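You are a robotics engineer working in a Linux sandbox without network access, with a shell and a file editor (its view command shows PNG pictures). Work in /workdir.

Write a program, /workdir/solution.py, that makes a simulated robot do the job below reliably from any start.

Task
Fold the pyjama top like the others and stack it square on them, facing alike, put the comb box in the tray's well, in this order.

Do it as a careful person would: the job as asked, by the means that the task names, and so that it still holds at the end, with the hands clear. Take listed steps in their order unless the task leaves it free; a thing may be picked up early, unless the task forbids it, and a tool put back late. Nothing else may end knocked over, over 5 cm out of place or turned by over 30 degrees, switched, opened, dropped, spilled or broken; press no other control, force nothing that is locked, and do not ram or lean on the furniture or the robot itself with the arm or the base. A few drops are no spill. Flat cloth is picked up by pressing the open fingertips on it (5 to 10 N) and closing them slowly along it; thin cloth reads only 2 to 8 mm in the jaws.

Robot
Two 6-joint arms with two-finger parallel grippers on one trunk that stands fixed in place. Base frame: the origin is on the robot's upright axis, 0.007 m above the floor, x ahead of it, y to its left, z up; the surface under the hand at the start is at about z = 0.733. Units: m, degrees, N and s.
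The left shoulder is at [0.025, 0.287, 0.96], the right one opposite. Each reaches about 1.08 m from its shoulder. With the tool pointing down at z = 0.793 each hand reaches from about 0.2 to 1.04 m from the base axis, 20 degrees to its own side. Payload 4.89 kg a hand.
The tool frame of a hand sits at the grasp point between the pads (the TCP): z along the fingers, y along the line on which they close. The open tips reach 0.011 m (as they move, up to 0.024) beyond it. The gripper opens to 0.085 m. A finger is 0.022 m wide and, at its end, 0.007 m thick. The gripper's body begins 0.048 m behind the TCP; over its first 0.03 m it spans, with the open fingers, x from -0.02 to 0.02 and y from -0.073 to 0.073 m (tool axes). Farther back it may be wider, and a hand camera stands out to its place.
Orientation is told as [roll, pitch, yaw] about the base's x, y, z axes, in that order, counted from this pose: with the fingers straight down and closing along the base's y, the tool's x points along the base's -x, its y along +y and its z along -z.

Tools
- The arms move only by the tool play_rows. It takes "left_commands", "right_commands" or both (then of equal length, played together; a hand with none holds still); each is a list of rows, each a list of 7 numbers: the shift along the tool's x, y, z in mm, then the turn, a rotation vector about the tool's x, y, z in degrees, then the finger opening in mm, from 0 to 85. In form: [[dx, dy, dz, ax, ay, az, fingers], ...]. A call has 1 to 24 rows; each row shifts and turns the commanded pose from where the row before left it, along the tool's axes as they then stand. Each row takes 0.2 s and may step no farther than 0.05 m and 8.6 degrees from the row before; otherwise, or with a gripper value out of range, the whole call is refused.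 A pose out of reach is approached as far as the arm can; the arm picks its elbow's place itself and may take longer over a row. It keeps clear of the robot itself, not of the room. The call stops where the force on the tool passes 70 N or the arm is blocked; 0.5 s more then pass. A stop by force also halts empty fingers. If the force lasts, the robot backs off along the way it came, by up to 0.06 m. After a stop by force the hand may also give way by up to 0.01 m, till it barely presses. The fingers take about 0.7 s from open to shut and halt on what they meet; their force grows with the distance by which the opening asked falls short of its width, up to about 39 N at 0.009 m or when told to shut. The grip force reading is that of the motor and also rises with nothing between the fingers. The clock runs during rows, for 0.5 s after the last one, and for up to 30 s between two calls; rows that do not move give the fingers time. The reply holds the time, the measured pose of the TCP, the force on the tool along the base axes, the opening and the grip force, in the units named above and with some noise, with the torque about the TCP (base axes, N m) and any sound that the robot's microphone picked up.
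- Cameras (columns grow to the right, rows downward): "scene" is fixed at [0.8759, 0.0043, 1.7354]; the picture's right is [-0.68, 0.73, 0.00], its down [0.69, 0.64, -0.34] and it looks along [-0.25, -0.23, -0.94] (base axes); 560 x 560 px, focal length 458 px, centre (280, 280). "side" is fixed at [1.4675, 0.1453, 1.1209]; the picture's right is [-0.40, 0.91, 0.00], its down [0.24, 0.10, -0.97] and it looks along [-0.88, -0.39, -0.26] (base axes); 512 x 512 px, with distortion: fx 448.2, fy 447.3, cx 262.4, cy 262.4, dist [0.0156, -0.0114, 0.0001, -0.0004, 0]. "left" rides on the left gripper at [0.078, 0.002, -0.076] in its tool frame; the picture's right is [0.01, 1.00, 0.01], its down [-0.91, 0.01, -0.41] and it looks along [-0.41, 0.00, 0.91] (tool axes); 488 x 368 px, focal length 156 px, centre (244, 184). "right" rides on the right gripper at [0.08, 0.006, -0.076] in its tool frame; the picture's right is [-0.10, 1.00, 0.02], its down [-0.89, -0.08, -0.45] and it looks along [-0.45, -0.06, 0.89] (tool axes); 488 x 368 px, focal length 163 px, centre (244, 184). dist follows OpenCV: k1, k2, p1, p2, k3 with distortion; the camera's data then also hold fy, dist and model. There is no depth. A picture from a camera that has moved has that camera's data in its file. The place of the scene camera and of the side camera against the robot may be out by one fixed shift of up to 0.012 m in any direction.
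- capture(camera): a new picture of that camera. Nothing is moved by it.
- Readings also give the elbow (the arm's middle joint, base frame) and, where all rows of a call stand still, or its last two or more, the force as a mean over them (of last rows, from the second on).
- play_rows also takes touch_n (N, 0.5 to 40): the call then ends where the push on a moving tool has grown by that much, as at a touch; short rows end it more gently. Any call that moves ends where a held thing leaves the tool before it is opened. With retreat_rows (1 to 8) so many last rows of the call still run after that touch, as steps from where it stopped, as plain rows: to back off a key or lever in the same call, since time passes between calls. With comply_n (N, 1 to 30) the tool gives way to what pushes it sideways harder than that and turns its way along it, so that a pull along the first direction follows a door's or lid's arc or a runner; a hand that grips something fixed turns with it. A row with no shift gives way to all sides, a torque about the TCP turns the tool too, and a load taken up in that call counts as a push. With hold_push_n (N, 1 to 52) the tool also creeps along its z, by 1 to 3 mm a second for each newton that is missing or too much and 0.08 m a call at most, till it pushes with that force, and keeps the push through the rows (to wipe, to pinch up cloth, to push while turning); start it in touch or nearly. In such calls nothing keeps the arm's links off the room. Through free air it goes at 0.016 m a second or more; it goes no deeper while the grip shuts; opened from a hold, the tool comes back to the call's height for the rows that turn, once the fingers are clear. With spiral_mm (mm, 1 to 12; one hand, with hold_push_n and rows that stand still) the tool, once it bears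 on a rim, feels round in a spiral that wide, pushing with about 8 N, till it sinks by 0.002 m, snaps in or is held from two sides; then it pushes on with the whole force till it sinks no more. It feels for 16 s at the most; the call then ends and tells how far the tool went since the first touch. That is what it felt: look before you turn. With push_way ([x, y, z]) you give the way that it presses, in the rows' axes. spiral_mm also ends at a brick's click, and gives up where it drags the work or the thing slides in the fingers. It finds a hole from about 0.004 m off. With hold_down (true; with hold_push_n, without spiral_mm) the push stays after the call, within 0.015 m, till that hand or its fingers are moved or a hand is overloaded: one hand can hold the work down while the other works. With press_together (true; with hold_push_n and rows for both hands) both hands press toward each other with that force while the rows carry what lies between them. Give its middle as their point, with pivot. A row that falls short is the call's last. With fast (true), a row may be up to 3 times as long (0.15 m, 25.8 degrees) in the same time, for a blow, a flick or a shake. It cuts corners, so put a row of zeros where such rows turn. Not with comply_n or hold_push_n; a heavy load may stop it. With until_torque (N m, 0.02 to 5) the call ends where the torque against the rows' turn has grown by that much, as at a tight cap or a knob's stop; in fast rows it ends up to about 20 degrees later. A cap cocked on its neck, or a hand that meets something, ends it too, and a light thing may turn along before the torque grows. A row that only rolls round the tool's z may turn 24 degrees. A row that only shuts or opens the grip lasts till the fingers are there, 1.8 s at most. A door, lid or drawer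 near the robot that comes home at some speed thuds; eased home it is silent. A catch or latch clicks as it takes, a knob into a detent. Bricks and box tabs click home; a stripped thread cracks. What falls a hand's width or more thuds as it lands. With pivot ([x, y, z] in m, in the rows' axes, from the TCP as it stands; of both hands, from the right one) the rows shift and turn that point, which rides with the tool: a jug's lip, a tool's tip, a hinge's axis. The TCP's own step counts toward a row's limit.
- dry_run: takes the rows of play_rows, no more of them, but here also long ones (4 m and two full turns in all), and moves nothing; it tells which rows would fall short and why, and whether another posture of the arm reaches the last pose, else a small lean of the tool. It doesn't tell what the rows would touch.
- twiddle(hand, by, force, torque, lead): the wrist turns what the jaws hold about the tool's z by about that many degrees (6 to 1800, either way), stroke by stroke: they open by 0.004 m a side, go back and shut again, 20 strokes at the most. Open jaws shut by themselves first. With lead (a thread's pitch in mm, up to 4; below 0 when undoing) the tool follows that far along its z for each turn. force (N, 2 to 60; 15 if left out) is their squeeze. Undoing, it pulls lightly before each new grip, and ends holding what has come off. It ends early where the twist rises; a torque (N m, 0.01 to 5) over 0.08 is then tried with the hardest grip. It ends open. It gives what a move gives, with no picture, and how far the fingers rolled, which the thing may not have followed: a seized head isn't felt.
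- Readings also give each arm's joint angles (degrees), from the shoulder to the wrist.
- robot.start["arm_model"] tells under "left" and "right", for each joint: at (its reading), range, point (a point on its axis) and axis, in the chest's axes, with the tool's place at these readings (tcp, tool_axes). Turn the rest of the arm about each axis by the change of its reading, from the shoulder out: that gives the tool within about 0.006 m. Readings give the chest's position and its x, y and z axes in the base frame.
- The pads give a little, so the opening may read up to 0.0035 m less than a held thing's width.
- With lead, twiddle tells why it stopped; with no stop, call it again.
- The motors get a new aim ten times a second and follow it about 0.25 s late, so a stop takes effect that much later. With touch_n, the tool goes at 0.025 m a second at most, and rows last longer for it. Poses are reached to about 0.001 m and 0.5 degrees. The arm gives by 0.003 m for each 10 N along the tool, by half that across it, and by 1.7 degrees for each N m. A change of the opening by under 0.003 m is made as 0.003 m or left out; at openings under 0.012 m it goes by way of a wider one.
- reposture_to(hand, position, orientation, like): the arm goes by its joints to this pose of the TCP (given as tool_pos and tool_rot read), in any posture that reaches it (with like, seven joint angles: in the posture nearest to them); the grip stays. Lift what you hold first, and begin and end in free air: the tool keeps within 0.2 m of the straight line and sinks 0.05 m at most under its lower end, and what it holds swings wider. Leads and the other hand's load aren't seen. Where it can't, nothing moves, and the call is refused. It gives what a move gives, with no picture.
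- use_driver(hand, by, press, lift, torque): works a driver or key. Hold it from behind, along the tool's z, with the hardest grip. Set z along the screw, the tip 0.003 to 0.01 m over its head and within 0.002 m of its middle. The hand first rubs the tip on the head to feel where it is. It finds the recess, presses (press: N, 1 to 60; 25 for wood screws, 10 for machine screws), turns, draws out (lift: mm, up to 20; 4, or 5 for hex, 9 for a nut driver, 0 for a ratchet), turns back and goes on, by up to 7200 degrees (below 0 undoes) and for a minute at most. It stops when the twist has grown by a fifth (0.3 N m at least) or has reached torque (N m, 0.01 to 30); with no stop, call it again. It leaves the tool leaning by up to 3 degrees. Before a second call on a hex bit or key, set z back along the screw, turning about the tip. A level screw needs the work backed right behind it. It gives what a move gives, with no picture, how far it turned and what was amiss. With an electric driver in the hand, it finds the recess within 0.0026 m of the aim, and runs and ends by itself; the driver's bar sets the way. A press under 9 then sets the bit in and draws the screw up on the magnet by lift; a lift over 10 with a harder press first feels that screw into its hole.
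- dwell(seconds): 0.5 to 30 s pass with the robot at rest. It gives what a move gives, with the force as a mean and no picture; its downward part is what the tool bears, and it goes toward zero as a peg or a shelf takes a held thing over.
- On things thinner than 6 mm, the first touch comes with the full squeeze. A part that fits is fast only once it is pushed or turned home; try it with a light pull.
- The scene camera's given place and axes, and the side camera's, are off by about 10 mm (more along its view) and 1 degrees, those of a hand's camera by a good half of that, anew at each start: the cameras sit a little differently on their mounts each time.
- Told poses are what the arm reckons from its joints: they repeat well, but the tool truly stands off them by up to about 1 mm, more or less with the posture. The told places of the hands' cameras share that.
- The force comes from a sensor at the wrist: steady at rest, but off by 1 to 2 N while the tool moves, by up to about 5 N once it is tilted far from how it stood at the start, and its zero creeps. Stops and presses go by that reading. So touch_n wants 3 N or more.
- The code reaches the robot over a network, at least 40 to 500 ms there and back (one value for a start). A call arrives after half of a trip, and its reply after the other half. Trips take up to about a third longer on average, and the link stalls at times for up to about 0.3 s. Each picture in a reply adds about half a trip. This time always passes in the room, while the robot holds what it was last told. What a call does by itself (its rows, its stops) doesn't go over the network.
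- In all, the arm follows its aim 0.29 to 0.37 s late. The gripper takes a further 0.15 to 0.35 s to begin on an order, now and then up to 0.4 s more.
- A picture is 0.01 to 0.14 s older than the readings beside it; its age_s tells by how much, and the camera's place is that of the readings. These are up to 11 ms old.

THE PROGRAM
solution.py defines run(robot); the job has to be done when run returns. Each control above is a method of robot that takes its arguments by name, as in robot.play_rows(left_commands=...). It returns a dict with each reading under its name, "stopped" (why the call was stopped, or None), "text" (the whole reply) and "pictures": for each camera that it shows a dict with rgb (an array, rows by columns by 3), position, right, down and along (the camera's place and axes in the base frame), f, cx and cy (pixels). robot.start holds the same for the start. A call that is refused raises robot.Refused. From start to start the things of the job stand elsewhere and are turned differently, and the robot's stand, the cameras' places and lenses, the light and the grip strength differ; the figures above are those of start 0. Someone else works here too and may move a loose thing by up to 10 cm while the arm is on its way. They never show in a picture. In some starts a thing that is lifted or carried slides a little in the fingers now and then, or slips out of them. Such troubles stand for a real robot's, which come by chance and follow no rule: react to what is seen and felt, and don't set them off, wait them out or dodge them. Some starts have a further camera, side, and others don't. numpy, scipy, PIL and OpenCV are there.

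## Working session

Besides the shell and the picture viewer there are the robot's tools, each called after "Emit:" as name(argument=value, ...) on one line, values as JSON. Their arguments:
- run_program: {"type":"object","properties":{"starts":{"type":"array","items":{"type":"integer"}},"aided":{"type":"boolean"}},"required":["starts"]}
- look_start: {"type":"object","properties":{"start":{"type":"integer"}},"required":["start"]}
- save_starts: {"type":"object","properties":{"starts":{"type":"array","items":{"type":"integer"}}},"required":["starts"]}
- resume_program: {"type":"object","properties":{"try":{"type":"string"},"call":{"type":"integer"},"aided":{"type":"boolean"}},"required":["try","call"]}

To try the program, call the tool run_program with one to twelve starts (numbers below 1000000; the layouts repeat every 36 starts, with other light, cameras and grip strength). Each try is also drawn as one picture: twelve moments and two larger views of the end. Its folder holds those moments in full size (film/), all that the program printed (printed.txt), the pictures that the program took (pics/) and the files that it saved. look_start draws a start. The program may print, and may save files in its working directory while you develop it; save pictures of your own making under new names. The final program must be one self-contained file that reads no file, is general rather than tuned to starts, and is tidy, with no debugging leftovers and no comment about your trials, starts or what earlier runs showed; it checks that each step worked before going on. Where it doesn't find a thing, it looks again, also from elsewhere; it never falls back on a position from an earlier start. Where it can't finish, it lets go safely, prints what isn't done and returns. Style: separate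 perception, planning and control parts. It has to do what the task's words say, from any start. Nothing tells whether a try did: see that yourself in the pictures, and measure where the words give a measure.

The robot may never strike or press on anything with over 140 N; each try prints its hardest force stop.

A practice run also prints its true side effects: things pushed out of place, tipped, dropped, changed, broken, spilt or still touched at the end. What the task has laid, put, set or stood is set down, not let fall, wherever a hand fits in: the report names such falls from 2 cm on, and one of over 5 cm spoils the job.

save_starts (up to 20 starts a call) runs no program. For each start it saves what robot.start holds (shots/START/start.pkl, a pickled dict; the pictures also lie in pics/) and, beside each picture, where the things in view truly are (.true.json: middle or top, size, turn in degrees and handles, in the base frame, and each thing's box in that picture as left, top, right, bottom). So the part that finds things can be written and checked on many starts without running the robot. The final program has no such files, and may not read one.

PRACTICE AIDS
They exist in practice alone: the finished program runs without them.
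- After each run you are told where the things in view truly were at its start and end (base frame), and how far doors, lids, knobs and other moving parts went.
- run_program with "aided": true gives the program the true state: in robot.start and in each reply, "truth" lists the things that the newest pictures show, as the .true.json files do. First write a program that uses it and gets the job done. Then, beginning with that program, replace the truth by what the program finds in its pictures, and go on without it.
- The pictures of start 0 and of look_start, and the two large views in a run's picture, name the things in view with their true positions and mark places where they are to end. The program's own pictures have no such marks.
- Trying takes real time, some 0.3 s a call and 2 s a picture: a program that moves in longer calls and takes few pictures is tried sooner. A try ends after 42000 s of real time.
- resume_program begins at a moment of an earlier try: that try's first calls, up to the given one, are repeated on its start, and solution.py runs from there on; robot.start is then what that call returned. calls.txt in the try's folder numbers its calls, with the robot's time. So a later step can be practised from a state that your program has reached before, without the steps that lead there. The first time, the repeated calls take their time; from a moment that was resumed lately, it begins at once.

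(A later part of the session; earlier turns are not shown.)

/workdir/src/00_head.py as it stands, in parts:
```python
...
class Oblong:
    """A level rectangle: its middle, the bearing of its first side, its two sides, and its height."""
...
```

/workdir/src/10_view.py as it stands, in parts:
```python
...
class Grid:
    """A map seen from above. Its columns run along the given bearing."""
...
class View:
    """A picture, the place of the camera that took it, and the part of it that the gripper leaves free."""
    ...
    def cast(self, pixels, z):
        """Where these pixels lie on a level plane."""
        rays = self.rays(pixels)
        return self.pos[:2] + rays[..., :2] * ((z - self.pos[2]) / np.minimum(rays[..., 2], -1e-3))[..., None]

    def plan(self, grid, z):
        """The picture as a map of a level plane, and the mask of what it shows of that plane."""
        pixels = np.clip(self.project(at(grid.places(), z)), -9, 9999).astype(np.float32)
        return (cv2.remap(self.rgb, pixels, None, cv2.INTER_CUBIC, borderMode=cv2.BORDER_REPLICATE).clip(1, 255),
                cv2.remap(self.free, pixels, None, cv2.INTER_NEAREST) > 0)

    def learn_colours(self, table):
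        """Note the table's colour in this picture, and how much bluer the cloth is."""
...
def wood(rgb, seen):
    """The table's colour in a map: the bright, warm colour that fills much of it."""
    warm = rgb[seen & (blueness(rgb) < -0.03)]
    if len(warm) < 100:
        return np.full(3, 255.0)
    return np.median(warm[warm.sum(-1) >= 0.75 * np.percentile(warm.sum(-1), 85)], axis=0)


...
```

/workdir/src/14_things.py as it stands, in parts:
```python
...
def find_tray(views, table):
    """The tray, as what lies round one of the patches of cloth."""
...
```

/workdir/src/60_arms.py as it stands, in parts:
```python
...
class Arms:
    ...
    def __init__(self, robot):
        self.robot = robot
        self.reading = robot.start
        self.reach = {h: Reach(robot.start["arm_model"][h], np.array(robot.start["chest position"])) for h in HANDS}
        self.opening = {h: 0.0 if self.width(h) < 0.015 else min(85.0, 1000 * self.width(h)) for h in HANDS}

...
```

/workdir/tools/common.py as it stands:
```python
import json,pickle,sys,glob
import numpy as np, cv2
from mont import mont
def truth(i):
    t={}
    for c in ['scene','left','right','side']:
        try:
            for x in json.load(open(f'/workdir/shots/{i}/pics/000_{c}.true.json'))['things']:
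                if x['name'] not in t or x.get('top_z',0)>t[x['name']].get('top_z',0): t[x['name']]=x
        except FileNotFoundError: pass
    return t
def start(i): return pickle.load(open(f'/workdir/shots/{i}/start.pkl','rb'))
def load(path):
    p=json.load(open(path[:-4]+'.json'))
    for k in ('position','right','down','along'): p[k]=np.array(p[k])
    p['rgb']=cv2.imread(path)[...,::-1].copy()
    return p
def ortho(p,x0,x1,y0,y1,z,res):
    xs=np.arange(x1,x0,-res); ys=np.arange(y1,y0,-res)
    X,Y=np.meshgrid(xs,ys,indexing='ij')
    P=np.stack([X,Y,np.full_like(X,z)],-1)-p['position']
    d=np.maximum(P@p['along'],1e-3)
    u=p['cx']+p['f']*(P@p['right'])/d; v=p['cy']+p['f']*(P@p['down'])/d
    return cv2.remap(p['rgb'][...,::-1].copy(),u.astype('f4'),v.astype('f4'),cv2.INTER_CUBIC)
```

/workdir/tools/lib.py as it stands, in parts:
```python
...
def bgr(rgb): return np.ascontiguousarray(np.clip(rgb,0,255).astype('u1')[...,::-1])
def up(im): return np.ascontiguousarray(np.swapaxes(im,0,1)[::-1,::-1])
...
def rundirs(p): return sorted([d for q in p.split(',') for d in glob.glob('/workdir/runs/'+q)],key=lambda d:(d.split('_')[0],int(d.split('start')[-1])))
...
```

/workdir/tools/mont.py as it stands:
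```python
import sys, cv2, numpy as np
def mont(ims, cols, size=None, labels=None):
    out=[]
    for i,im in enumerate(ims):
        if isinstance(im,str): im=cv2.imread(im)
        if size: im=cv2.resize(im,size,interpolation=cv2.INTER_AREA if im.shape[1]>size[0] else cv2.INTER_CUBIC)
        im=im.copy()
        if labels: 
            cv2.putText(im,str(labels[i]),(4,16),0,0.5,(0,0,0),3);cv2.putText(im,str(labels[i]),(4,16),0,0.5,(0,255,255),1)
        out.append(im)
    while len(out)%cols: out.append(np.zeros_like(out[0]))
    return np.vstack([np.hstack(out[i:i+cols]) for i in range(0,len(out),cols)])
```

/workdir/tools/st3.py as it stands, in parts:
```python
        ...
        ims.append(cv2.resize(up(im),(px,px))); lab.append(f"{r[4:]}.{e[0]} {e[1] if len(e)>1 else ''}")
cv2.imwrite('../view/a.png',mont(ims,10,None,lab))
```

Emit:
run_program(starts=[187,189,195,197,198,199,201,204,205,206,210,212])

```text
start 187: the program ran to its end; ended at 444 s after 216 calls; force stops 0; side effects: none; picture: runs/030_start187/film.png
truly, at the start (base frame, m): blue pyjama top middle [0.814, 0.097, 0.764], its own corners (two of the hem, then the upper outer ends) [[0.911, 0.125, 0.734], [0.82, 0.132, 0.732], [0.748, 0.172, 0.734], [0.844, 0.001, 0.732]], the middle of its top edge [0.718, 0.061, 0.741], 23% lying open; comb box middle [0.895, -0.512, 0.739], turned -88.0 degrees; tray's well top [0.705, -0.257, 0.735], turned -87.0 degrees; folded pyjama top middle [0.872, -0.248, 0.764]; bamboo tray middle [0.839, -0.251, 0.74], turned -87.0 degrees; folded pyjama top middle [0.875, -0.25, 0.745]
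truly, at the end (base frame, m): blue pyjama top middle [0.865, -0.247, 0.787], its own corners (two of the hem, then the upper outer ends) [[0.96, -0.238, 0.795], [0.96, -0.252, 0.785], [0.867, -0.194, 0.791], [0.881, -0.287, 0.783]], the middle of its top edge [0.957, -0.245, 0.796], 25% lying open; comb box middle [0.706, -0.256, 0.744], turned -87.0 degrees; tray's well top [0.705, -0.257, 0.735], turned -87.0 degrees
Trying again: the fingers missed the comb box.

start 189: the program ran to its end; ended at 985 s after 506 calls; force stops 0; side effects: none; picture: runs/030_start189/film.png
truly, at the start (base frame, m): blue pyjama top middle [0.808, 0.076, 0.755], its own corners (two of the hem, then the upper outer ends) [[0.876, 0.084, 0.747], [0.861, 0.128, 0.746], [0.785, 0.191, 0.731], [0.896, 0.005, 0.731]], the middle of its top edge [0.763, 0.091, 0.732], 23% lying open; comb box middle [0.883, -0.524, 0.739], turned -102.0 degrees; tray's well top [0.76, -0.216, 0.735], turned -109.0 degrees; bamboo tray middle [0.88, -0.257, 0.74], turned -109.0 degrees; folded pyjama top middle [0.91, -0.265, 0.764]; folded pyjama top middle [0.913, -0.269, 0.744]
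truly, at the end (base frame, m): blue pyjama top middle [0.889, -0.257, 0.782], its own corners (two of the hem, then the upper outer ends) [[0.983, -0.261, 0.783], [0.976, -0.303, 0.782], [0.926, -0.212, 0.786], [0.87, -0.298, 0.776]], the middle of its top edge [0.986, -0.277, 0.795], 25% lying open; comb box middle [0.761, -0.213, 0.744], turned 71.0 degrees; tray's well top [0.76, -0.214, 0.735], turned -109.0 degrees
Trying again: the top is badly folded: its size is wrong.
Trying again: the top lies badly on the pile: it is not square.

start 195: the program ran to its end; ended at 718 s after 322 calls; force stops 0; side effects: none; picture: runs/030_start195/film.png
truly, at the start (base frame, m): blue pyjama top middle [0.806, -0.095, 0.765], its own corners (two of the hem, then the upper outer ends) [[0.908, -0.089, 0.735], [0.82, -0.062, 0.733], [0.759, -0.008, 0.736], [0.815, -0.196, 0.733]], the middle of its top edge [0.705, -0.11, 0.742], 23% lying open; comb box middle [0.74, -0.629, 0.741], turned -105.0 degrees; tray's well top [0.646, -0.371, 0.737], turned -101.0 degrees; bamboo tray middle [0.777, -0.397, 0.742], turned -101.0 degrees; folded pyjama top middle [0.81, -0.401, 0.766]; folded pyjama top middle [0.812, -0.404, 0.746]
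truly, at the end (base frame, m): blue pyjama top middle [0.809, -0.398, 0.785], its own corners (two of the hem, then the upper outer ends) [[0.901, -0.406, 0.781], [0.903, -0.446, 0.786], [0.842, -0.381, 0.789], [0.848, -0.422, 0.781]], the middle of its top edge [0.891, -0.416, 0.787], 29% lying open; comb box middle [0.646, -0.371, 0.746], turned 81.0 degrees; tray's well top [0.646, -0.369, 0.737], turned -99.0 degrees; folded pyjama top middle [0.802, -0.394, 0.764]; bamboo tray middle [0.778, -0.391, 0.742], turned -99.0 degrees; folded pyjama top middle [0.809, -0.397, 0.746]
truly, parts that move: blue welcome box right outer wall turns from 90 (shut) to 0 (open) degrees: -0 at the start, -0 to -0 on the way, -0 at the end; blue welcome box front wall turns from 90 (shut) to 0 (open) degrees: 0 at the start, 0 to 0 on the way, 0 at the end; blue welcome box right wall top turns from 90 (shut) to 0 (open) degrees: -0 at the start, -0 to -0 on the way, -0 at the end; blue welcome box right front ear turns from 90 (shut) to 0 (open) degrees: -0 at the start, -0 to -0 on the way, -0 at the end; blue welcome box right inner wall turns from 90 (shut) to 0 (open) degrees: -0 at the start, -0 to -0 on the way, -0 at the end
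Trying again: the top is badly folded: a part sticks out.

start 197: the program ran to its end; ended at 587 s after 300 calls; force stops 0; side effects: none; picture: runs/030_start197/film.png
truly, at the start (base frame, m): blue pyjama top middle [0.839, 0.135, 0.759], its own corners (two of the hem, then the upper outer ends) [[0.78, 0.065, 0.732], [0.889, 0.104, 0.732], [0.897, 0.094, 0.781], [0.801, 0.218, 0.731]], the middle of its top edge [0.931, 0.216, 0.741], 22% lying open; comb box middle [0.98, -0.469, 0.74], turned -103.0 degrees; tray's well top [0.801, -0.212, 0.735], turned -85.0 degrees
truly, at the end (base frame, m): blue pyjama top middle [0.951, -0.201, 0.784], its own corners (two of the hem, then the upper outer ends) [[1.052, -0.176, 0.787], [1.045, -0.246, 0.783], [0.975, -0.154, 0.787], [0.958, -0.223, 0.779]], the middle of its top edge [1.038, -0.181, 0.792], 28% lying open; comb box middle [0.8, -0.214, 0.745], turned 95.0 degrees; tray's well top [0.8, -0.213, 0.735], turned -84.0 degrees
Trying again: a pose was out of reach.
Trying again: the top is badly folded: its collar is off the middle.

start 198: the program ran to its end; ended at 302 s after 163 calls; force stops 0; side effects: none; picture: runs/030_start198/film.png
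truly, at the start (base frame, m): blue pyjama top middle [0.788, 0.165, 0.769], its own corners (two of the hem, then the upper outer ends) [[0.882, 0.204, 0.739], [0.79, 0.2, 0.737], [0.714, 0.231, 0.739], [0.829, 0.072, 0.736]], the middle of its top edge [0.697, 0.117, 0.746], 23% lying open; comb box middle [0.885, -0.408, 0.745], turned -98.0 degrees; tray's well top [0.704, -0.172, 0.74], turned -94.0 degrees; folded pyjama top middle [0.866, -0.181, 0.769]; bamboo tray middle [0.834, -0.18, 0.745], turned -94.0 degrees
truly, at the end (base frame, m): blue pyjama top middle [0.853, -0.179, 0.791], its own corners (two of the hem, then the upper outer ends) [[0.956, -0.174, 0.794], [0.943, -0.222, 0.791], [0.882, -0.144, 0.798], [0.822, -0.189, 0.781]], the middle of its top edge [0.943, -0.187, 0.799], 27% lying open; comb box middle [0.695, -0.176, 0.75], turned 86.0 degrees; tray's well top [0.694, -0.171, 0.74], turned -94.0 degrees

start 199: the program ran to its end; ended at 324 s after 175 calls; force stops 0; side effects: none; picture: runs/030_start199/film.png
truly, at the start (base frame, m): blue pyjama top middle [0.804, -0.036, 0.778], its own corners (two of the hem, then the upper outer ends) [[0.704, -0.054, 0.748], [0.794, -0.07, 0.746], [0.862, -0.117, 0.748], [0.783, 0.063, 0.745]], the middle of its top edge [0.903, -0.009, 0.755], 23% lying open; comb box middle [0.833, -0.632, 0.754], turned -129.0 degrees; tray's well top [0.638, -0.315, 0.749], turned -107.0 degrees
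truly, at the end (base frame, m): blue pyjama top middle [0.795, -0.358, 0.8], its own corners (two of the hem, then the upper outer ends) [[0.874, -0.387, 0.794], [0.875, -0.412, 0.799], [0.828, -0.355, 0.802], [0.821, -0.389, 0.797]], the middle of its top edge [0.883, -0.38, 0.802], 28% lying open; comb box middle [0.64, -0.314, 0.759], turned -106.0 degrees; tray's well top [0.639, -0.315, 0.749], turned -107.0 degrees; folded pyjama top middle [0.797, -0.36, 0.777]; bamboo tray middle [0.767, -0.353, 0.755], turned -107.0 degrees; folded pyjama top middle [0.8, -0.364, 0.758]

start 201: the program ran to its end; ended at 486 s after 241 calls; force stops 0; side effects: none; picture: runs/030_start201/film.png
truly, at the start (base frame, m): blue pyjama top middle [0.838, 0.066, 0.765], its own corners (two of the hem, then the upper outer ends) [[0.878, 0.122, 0.745], [0.831, 0.089, 0.759], [0.764, 0.145, 0.747], [0.825, -0.026, 0.745]], the middle of its top edge [0.723, 0.011, 0.752], 25% lying open; comb box middle [0.898, -0.448, 0.753], turned -113.0 degrees; tray's well top [0.742, -0.163, 0.749], turned -84.0 degrees; bamboo tray middle [0.878, -0.148, 0.754], turned -84.0 degrees
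truly, at the end (base frame, m): blue pyjama top middle [0.901, -0.14, 0.797], its own corners (two of the hem, then the upper outer ends) [[1.008, -0.111, 0.798], [0.994, -0.159, 0.798], [0.896, -0.101, 0.81], [0.855, -0.093, 0.792]], the middle of its top edge [0.985, -0.113, 0.806], 28% lying open; comb box middle [0.741, -0.162, 0.758], turned -84.0 degrees; tray's well top [0.742, -0.163, 0.749], turned -84.0 degrees

start 204: the program ran to its end; ended at 435 s after 233 calls; force stops 0; side effects: none; picture: runs/030_start204/film.png
truly, at the start (base frame, m): blue pyjama top middle [0.802, -0.101, 0.769], its own corners (two of the hem, then the upper outer ends) [[0.701, -0.108, 0.738], [0.789, -0.134, 0.736], [0.851, -0.188, 0.739], [0.793, 0.0, 0.736]], the middle of its top edge [0.904, -0.085, 0.745], 23% lying open; comb box middle [0.76, -0.633, 0.744], turned -75.0 degrees; tray's well top [0.622, -0.367, 0.74], turned -105.0 degrees; bamboo tray middle [0.756, -0.403, 0.745], turned -105.0 degrees; folded pyjama top middle [0.79, -0.41, 0.769]
truly, at the end (base frame, m): blue pyjama top middle [0.774, -0.407, 0.788], its own corners (two of the hem, then the upper outer ends) [[0.903, -0.383, 0.779], [0.854, -0.459, 0.788], [0.791, -0.377, 0.79], [0.726, -0.421, 0.783]], the middle of its top edge [0.854, -0.438, 0.787], 29% lying open; comb box middle [0.62, -0.371, 0.749], turned 76.0 degrees; tray's well top [0.621, -0.366, 0.74], turned -105.0 degrees; folded pyjama top middle [0.781, -0.407, 0.767]; bamboo tray middle [0.756, -0.402, 0.745], turned -105.0 degrees; folded pyjama top middle [0.788, -0.411, 0.749]
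Trying again: stopped in row 4 (left hand): the held thing left the tool; the commanded pose is now the measured one.

start 205: the program ran to its end; ended at 717 s after 339 calls; force stops 0; side effects: none; picture: runs/030_start205/film.png
truly, at the start (base frame, m): blue pyjama top middle [0.877, 0.122, 0.766], its own corners (two of the hem, then the upper outer ends) [[0.973, 0.155, 0.736], [0.881, 0.157, 0.734], [0.807, 0.193, 0.736], [0.912, 0.027, 0.733]], the middle of its top edge [0.783, 0.081, 0.743], 23% lying open; comb box middle [0.947, -0.437, 0.742], turned -106.0 degrees; tray's well top [0.747, -0.198, 0.737], turned -90.0 degrees; folded pyjama top middle [0.925, -0.196, 0.766]; bamboo tray middle [0.889, -0.198, 0.742], turned -90.0 degrees
truly, at the end (base frame, m): blue pyjama top middle [0.911, -0.195, 0.786], its own corners (two of the hem, then the upper outer ends) [[1.007, -0.184, 0.79], [0.985, -0.209, 0.782], [0.926, -0.151, 0.79], [0.895, -0.224, 0.779]], the middle of its top edge [1.001, -0.181, 0.793], 25% lying open; comb box middle [0.747, -0.189, 0.746], turned -90.0 degrees; tray's well top [0.746, -0.197, 0.737], turned -90.0 degrees
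Trying again: the cloth slipped out.
Trying again: the cloth slipped out.

start 206: the program ran to its end; ended at 456 s after 219 calls; force stops 0; side effects: none; picture: runs/030_start206/film.png
truly, at the start (base frame, m): blue pyjama top middle [0.822, 0.16, 0.765], its own corners (two of the hem, then the upper outer ends) [[0.865, 0.225, 0.736], [0.813, 0.168, 0.744], [0.784, 0.241, 0.739], [0.858, 0.088, 0.736]], the middle of its top edge [0.73, 0.09, 0.748], 21% lying open; comb box middle [0.945, -0.411, 0.743], turned -100.0 degrees; tray's well top [0.762, -0.16, 0.74], turned -66.0 degrees; bamboo tray middle [0.887, -0.103, 0.745], turned -66.0 degrees; folded pyjama top middle [0.917, -0.087, 0.769]
truly, at the end (base frame, m): blue pyjama top middle [0.912, -0.086, 0.788], its own corners (two of the hem, then the upper outer ends) [[0.991, -0.019, 0.768], [1.015, -0.069, 0.772], [0.88, -0.047, 0.799], [0.94, -0.104, 0.791]], the middle of its top edge [0.992, -0.049, 0.787], 27% lying open; comb box middle [0.763, -0.161, 0.748], turned 115.0 degrees; tray's well top [0.762, -0.16, 0.74], turned -66.0 degrees
Trying again: stopped in row 2 (right hand): the held thing left the tool; the commanded pose is now the measured one.

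start 210: the program ran to its end; ended at 729 s after 346 calls; force stops 0; side effects: none; picture: runs/030_start210/film.png
truly, at the start (base frame, m): blue pyjama top middle [0.821, 0.164, 0.766], its own corners (two of the hem, then the upper outer ends) [[0.891, 0.232, 0.741], [0.803, 0.214, 0.746], [0.755, 0.247, 0.739], [0.879, 0.071, 0.738]], the middle of its top edge [0.732, 0.117, 0.745], 23% lying open; comb box middle [0.95, -0.429, 0.746], turned -66.0 degrees; tray's well top [0.748, -0.141, 0.742], turned -93.0 degrees
truly, at the end (base frame, m): blue pyjama top middle [0.892, -0.152, 0.792], its own corners (two of the hem, then the upper outer ends) [[0.994, -0.135, 0.797], [0.984, -0.196, 0.798], [0.903, -0.123, 0.806], [0.873, -0.138, 0.785]], the middle of its top edge [0.978, -0.154, 0.793], 30% lying open; comb box middle [0.748, -0.141, 0.751], turned 86.0 degrees; tray's well top [0.748, -0.141, 0.742], turned -93.0 degrees
Trying again: the top is badly folded: a part sticks out.

start 212: the program ran to its end; ended at 339 s after 165 calls; force stops 0; side effects: none; picture: runs/030_start212/film.png
truly, at the start (base frame, m): blue pyjama top middle [0.783, 0.217, 0.775], its own corners (two of the hem, then the upper outer ends) [[0.875, 0.26, 0.745], [0.784, 0.253, 0.743], [0.707, 0.282, 0.746], [0.827, 0.126, 0.743]], the middle of its top edge [0.693, 0.167, 0.752], 23% lying open; comb box middle [0.949, -0.282, 0.751], turned -96.0 degrees; tray's well top [0.743, -0.034, 0.747], turned -101.0 degrees; folded pyjama top middle [0.913, -0.065, 0.776]; bamboo tray middle [0.879, -0.061, 0.752], turned -101.0 degrees; folded pyjama top middle [0.916, -0.069, 0.756]
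truly, at the end (base frame, m): blue pyjama top middle [0.902, -0.063, 0.798], its own corners (two of the hem, then the upper outer ends) [[0.994, -0.075, 0.801], [0.984, -0.107, 0.802], [0.931, -0.029, 0.802], [0.913, -0.09, 0.795]], the middle of its top edge [0.99, -0.069, 0.804], 26% lying open; comb box middle [0.743, -0.035, 0.756], turned -101.0 degrees; tray's well top [0.743, -0.034, 0.747], turned -101.0 degrees
```

```bash
cd /workdir/tools && ls ../runs/030_start204/pics | tail -8 && cat ../runs/030_start204/pics/$(ls ../runs/030_start204/pics | grep json | tail -1) | head -c 600; echo; cat > fin.py <<'E'
# final stacks of unaided tries: the last tray picture, rectified
from lib import *
import lib,json
from PIL import Image
lib.DBG=lambda *a,**k:None
ims=[];lab=[]
for d in rundirs(sys.argv[1]):
    P=[f for f in sorted(glob.glob(d+'/pics/*_right.png'))]
    for f in P[::-1]:
        j=json.load(open(f[:-4]+'.json')); 
        if j['position'][2]>1.06: break
    j['rgb']=np.array(Image.open(f).convert('RGB')); v=View(j); z=.74
    c=v.cast(np.array([244.,150.]),z); tab=Oblong(c,0,np.array([.6,.8]),z); v.learn_colours(tab)
    T=max((t for zz in(.73,.74,.75) if (t:=find_tray([v],replace(tab,z=zz)))),key=lambda t:t.clarity)
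    g=Grid(T.rim.centre,(.38,.30),.38/590,T.rim.angle); ims.append(up(bgr(v.plan(g,z+.05)[0]*175/v.wood[1])).copy()); lab.append(d.split('start')[1])
cv2.imwrite('../view/a.png',mont([cv2.resize(i,(315,400)) for i in ims],6,None,lab))
E
python3 fin.py '030_*'
```

```text
241_right.json
241_right.png
243_right.json
243_right.png
270_right.json
270_right.png
272_right.json
272_right.png
{"position": [0.6194, -0.3677, 0.9834], "right": [0.1057, 0.9928, -0.0558], "down": [0.9391, -0.0813, 0.334], "along": [0.3271, -0.0878, -0.941], "f": 190.8, "cx": 244.0, "cy": 184.0, "age_s": 0.089}
```

View /workdir/view/a.png

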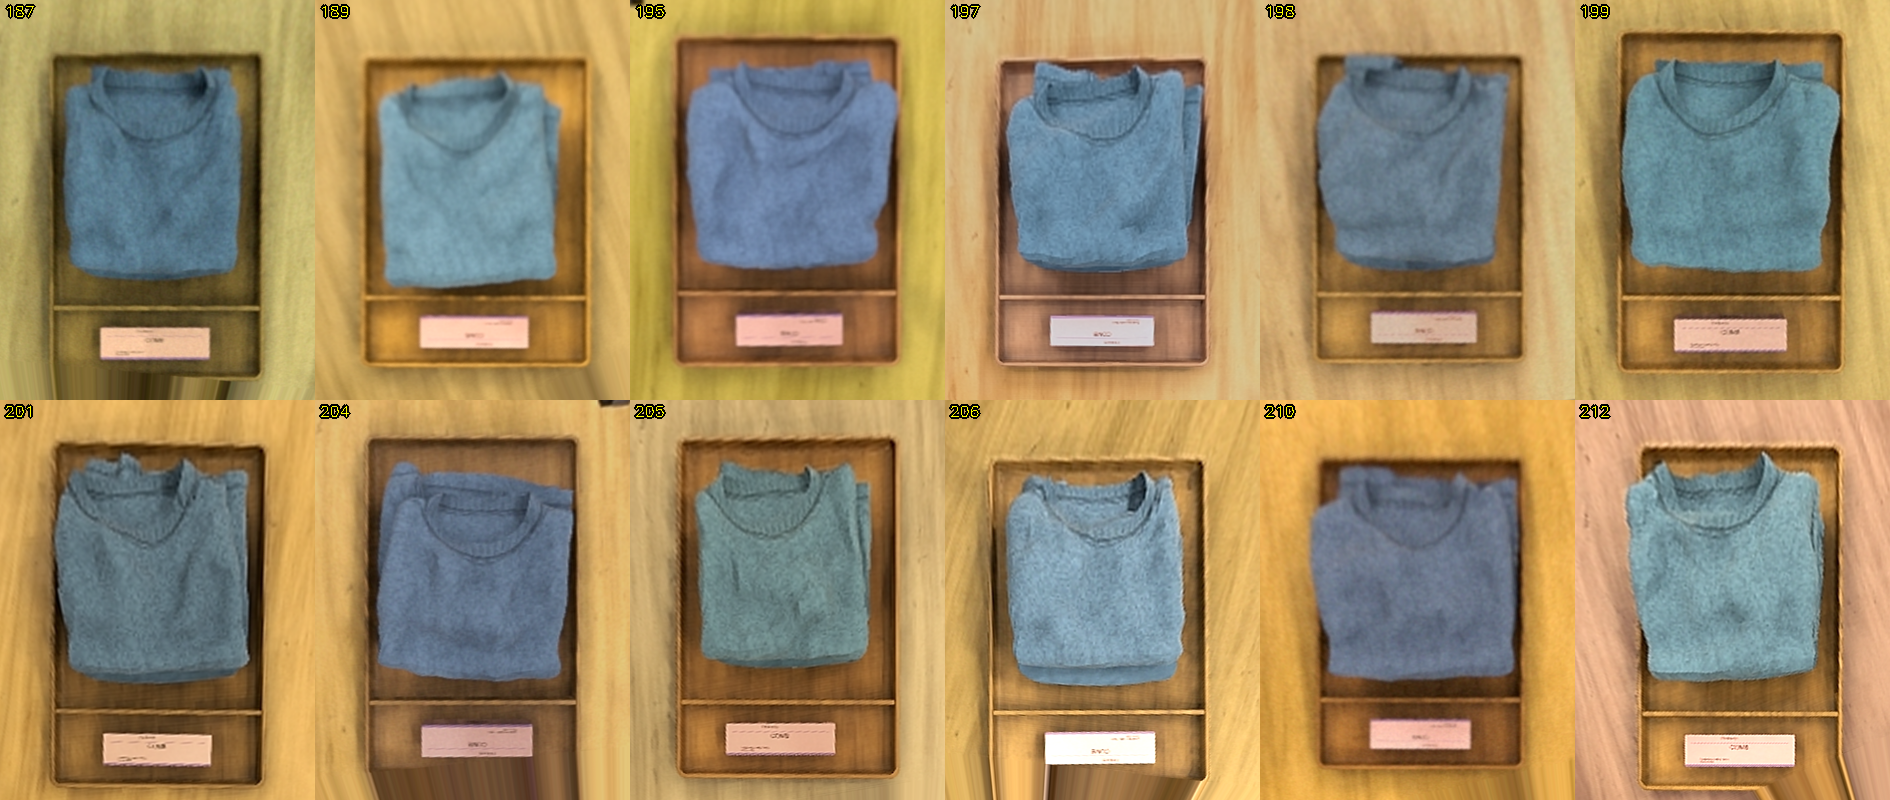

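```bash
cd /workdir && ls && cmp solution.py final_v1.py && wc -l solution.py src/*.py && cat tools/fin.py
```

```text
__pycache__
exp
final.sh
final_v1.py
mk.sh
pics
runs
shots
solution.py
src
src_old
start0
tools
view
  2013 solution.py
   113 src/00_head.py
   139 src/10_view.py
    94 src/12_calib.py
   153 src/14_things.py
   228 src/20_cloth.py
   108 src/40_kin.py
   286 src/42_room.py
   131 src/44_spread.py
   140 src/46_fold.py
   100 src/60_arms.py
    38 src/62_eyes.py
   199 src/64_skills.py
   314 src/80_job.py
  4056 total
# final stacks of unaided tries: the last tray picture, rectified
from lib import *
import lib,json
from PIL import Image
lib.DBG=lambda *a,**k:None
ims=[];lab=[]
for d in rundirs(sys.argv[1]):
    P=[f for f in sorted(glob.glob(d+'/pics/*_right.png'))]
    for f in P[::-1]:
        j=json.load(open(f[:-4]+'.json')); 
        if j['position'][2]>1.06: break
    j['rgb']=np.array(Image.open(f).convert('RGB')); v=View(j); z=.74
    c=v.cast(np.array([244.,150.]),z); tab=Oblong(c,0,np.array([.6,.8]),z); v.learn_colours(tab)
    T=max((t for zz in(.73,.74,.75) if (t:=find_tray([v],replace(tab,z=zz)))),key=lambda t:t.clarity)
    g=Grid(T.rim.centre,(.38,.30),.38/590,T.rim.angle); ims.append(up(bgr(v.plan(g,z+.05)[0]*175/v.wood[1])).copy()); lab.append(d.split('start')[1])
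cv2.imwrite('../view/a.png',mont([cv2.resize(i,(315,400)) for i in ims],6,None,lab))
```

```bash
cd /workdir && ls -d */030_* 2>/dev/null | head -20; ls tries 2>/dev/null | tail -15
```

```text
runs/030_start187
runs/030_start189
runs/030_start195
runs/030_start197
runs/030_start198
runs/030_start199
runs/030_start201
runs/030_start204
runs/030_start205
runs/030_start206
runs/030_start210
runs/030_start212
```

```bash
cd /workdir && ls runs/030_start204 runs/030_start204/film && cat runs/030_start204/printed.txt && ls runs/030_start204/pics | tail -12 && cat tools/lib.py | head -60
```

```text
runs/030_start204:
calls.txt
film
film.png
pics
printed.txt
solution.py

runs/030_start204/film:
00_0s.png
01_30s.png
02_48s.png
03_76s.png
04_101s.png
05_129s.png
06_154s.png
07_193s.png
08_243s.png
09_305s.png
10_359s.png
11_435s.png
Trying again: stopped in row 4 (left hand): the held thing left the tool; the commanded pose is now the measured one.
237_right.json
237_right.png
239_right.json
239_right.png
241_right.json
241_right.png
243_right.json
243_right.png
270_right.json
270_right.png
272_right.json
272_right.png
import glob,pickle,json,sys,time,os
import numpy as np, cv2
from mont import mont
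from common import truth, load
np.set_printoptions(precision=3,suppress=True,linewidth=200)
def DBG(*a,**k): print(*a,k)
def LOG(*a): print(*a)
def SHOW(*a,**k): pass
for _f in sorted(glob.glob('/workdir/src/*.py')): exec(compile(open(_f).read(),_f,'exec'))
def survey(d):
    d='/workdir/runs/'+d; s=pickle.load(open(d+'/start.pkl','rb')); views=[];hands=[]
    for h in HANDS:
        R=Rotation.from_euler("xyz", s[h + "_tool_rot"], degrees=True).as_matrix() * [-1, 1, -1]; p=np.array(s[h+'_tool_pos'])
        v0=View(s['pictures'][h]); lp=v0.axes.T@(p-v0.pos); lR=v0.axes.T@R
        for f in sorted(glob.glob(d+f'/pics/*_{h}.png'))[:5]:
            v=View(load(f)); v.hide_fingers(v.pos+v.axes@lp,v.axes@lR,.085); views.append(v); hands.append(h)
    return views,hands
def bgr(rgb): return np.ascontiguousarray(np.clip(rgb,0,255).astype('u1')[...,::-1])
def up(im): return np.ascontiguousarray(np.swapaxes(im,0,1)[::-1,::-1])
def poly(im,g,pts,c,closed=True): cv2.polylines(im,[np.round(16*g.cell(pts)).astype('i4')],closed,c,1,cv2.LINE_AA,4)
S10=[38,41,47,53,57,60,62,63,64,67]
def _obj(x):
    if isinstance(x,tuple):
        o=object.__new__(globals()[x[0]]); o.__dict__.update(x[1] if x[0]=='View' else _obj(x[1]))
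        if x[0]=='View': o.rgb=o.rgb.astype('f4')
        return o
    if isinstance(x,list): return [_obj(y) for y in x]
    if isinstance(x,dict): return {k:_obj(v) for k,v in x.items()}
    return x
def kept(f): return _obj(pickle.load(open(f,'rb')))
def rundirs(p): return sorted([d for q in p.split(',') for d in glob.glob('/workdir/runs/'+q)],key=lambda d:(d.split('_')[0],int(d.split('start')[-1])))
def top_truth(k): return next((x for x in k.get('truth') or [] if x['name']=='blue pyjama top'),None)
def dot(im,g,p,c,r=3,t=-1): cv2.circle(im,tuple(np.round(g.cell(np.array(p))).astype(int).tolist()),r,c,t)
```

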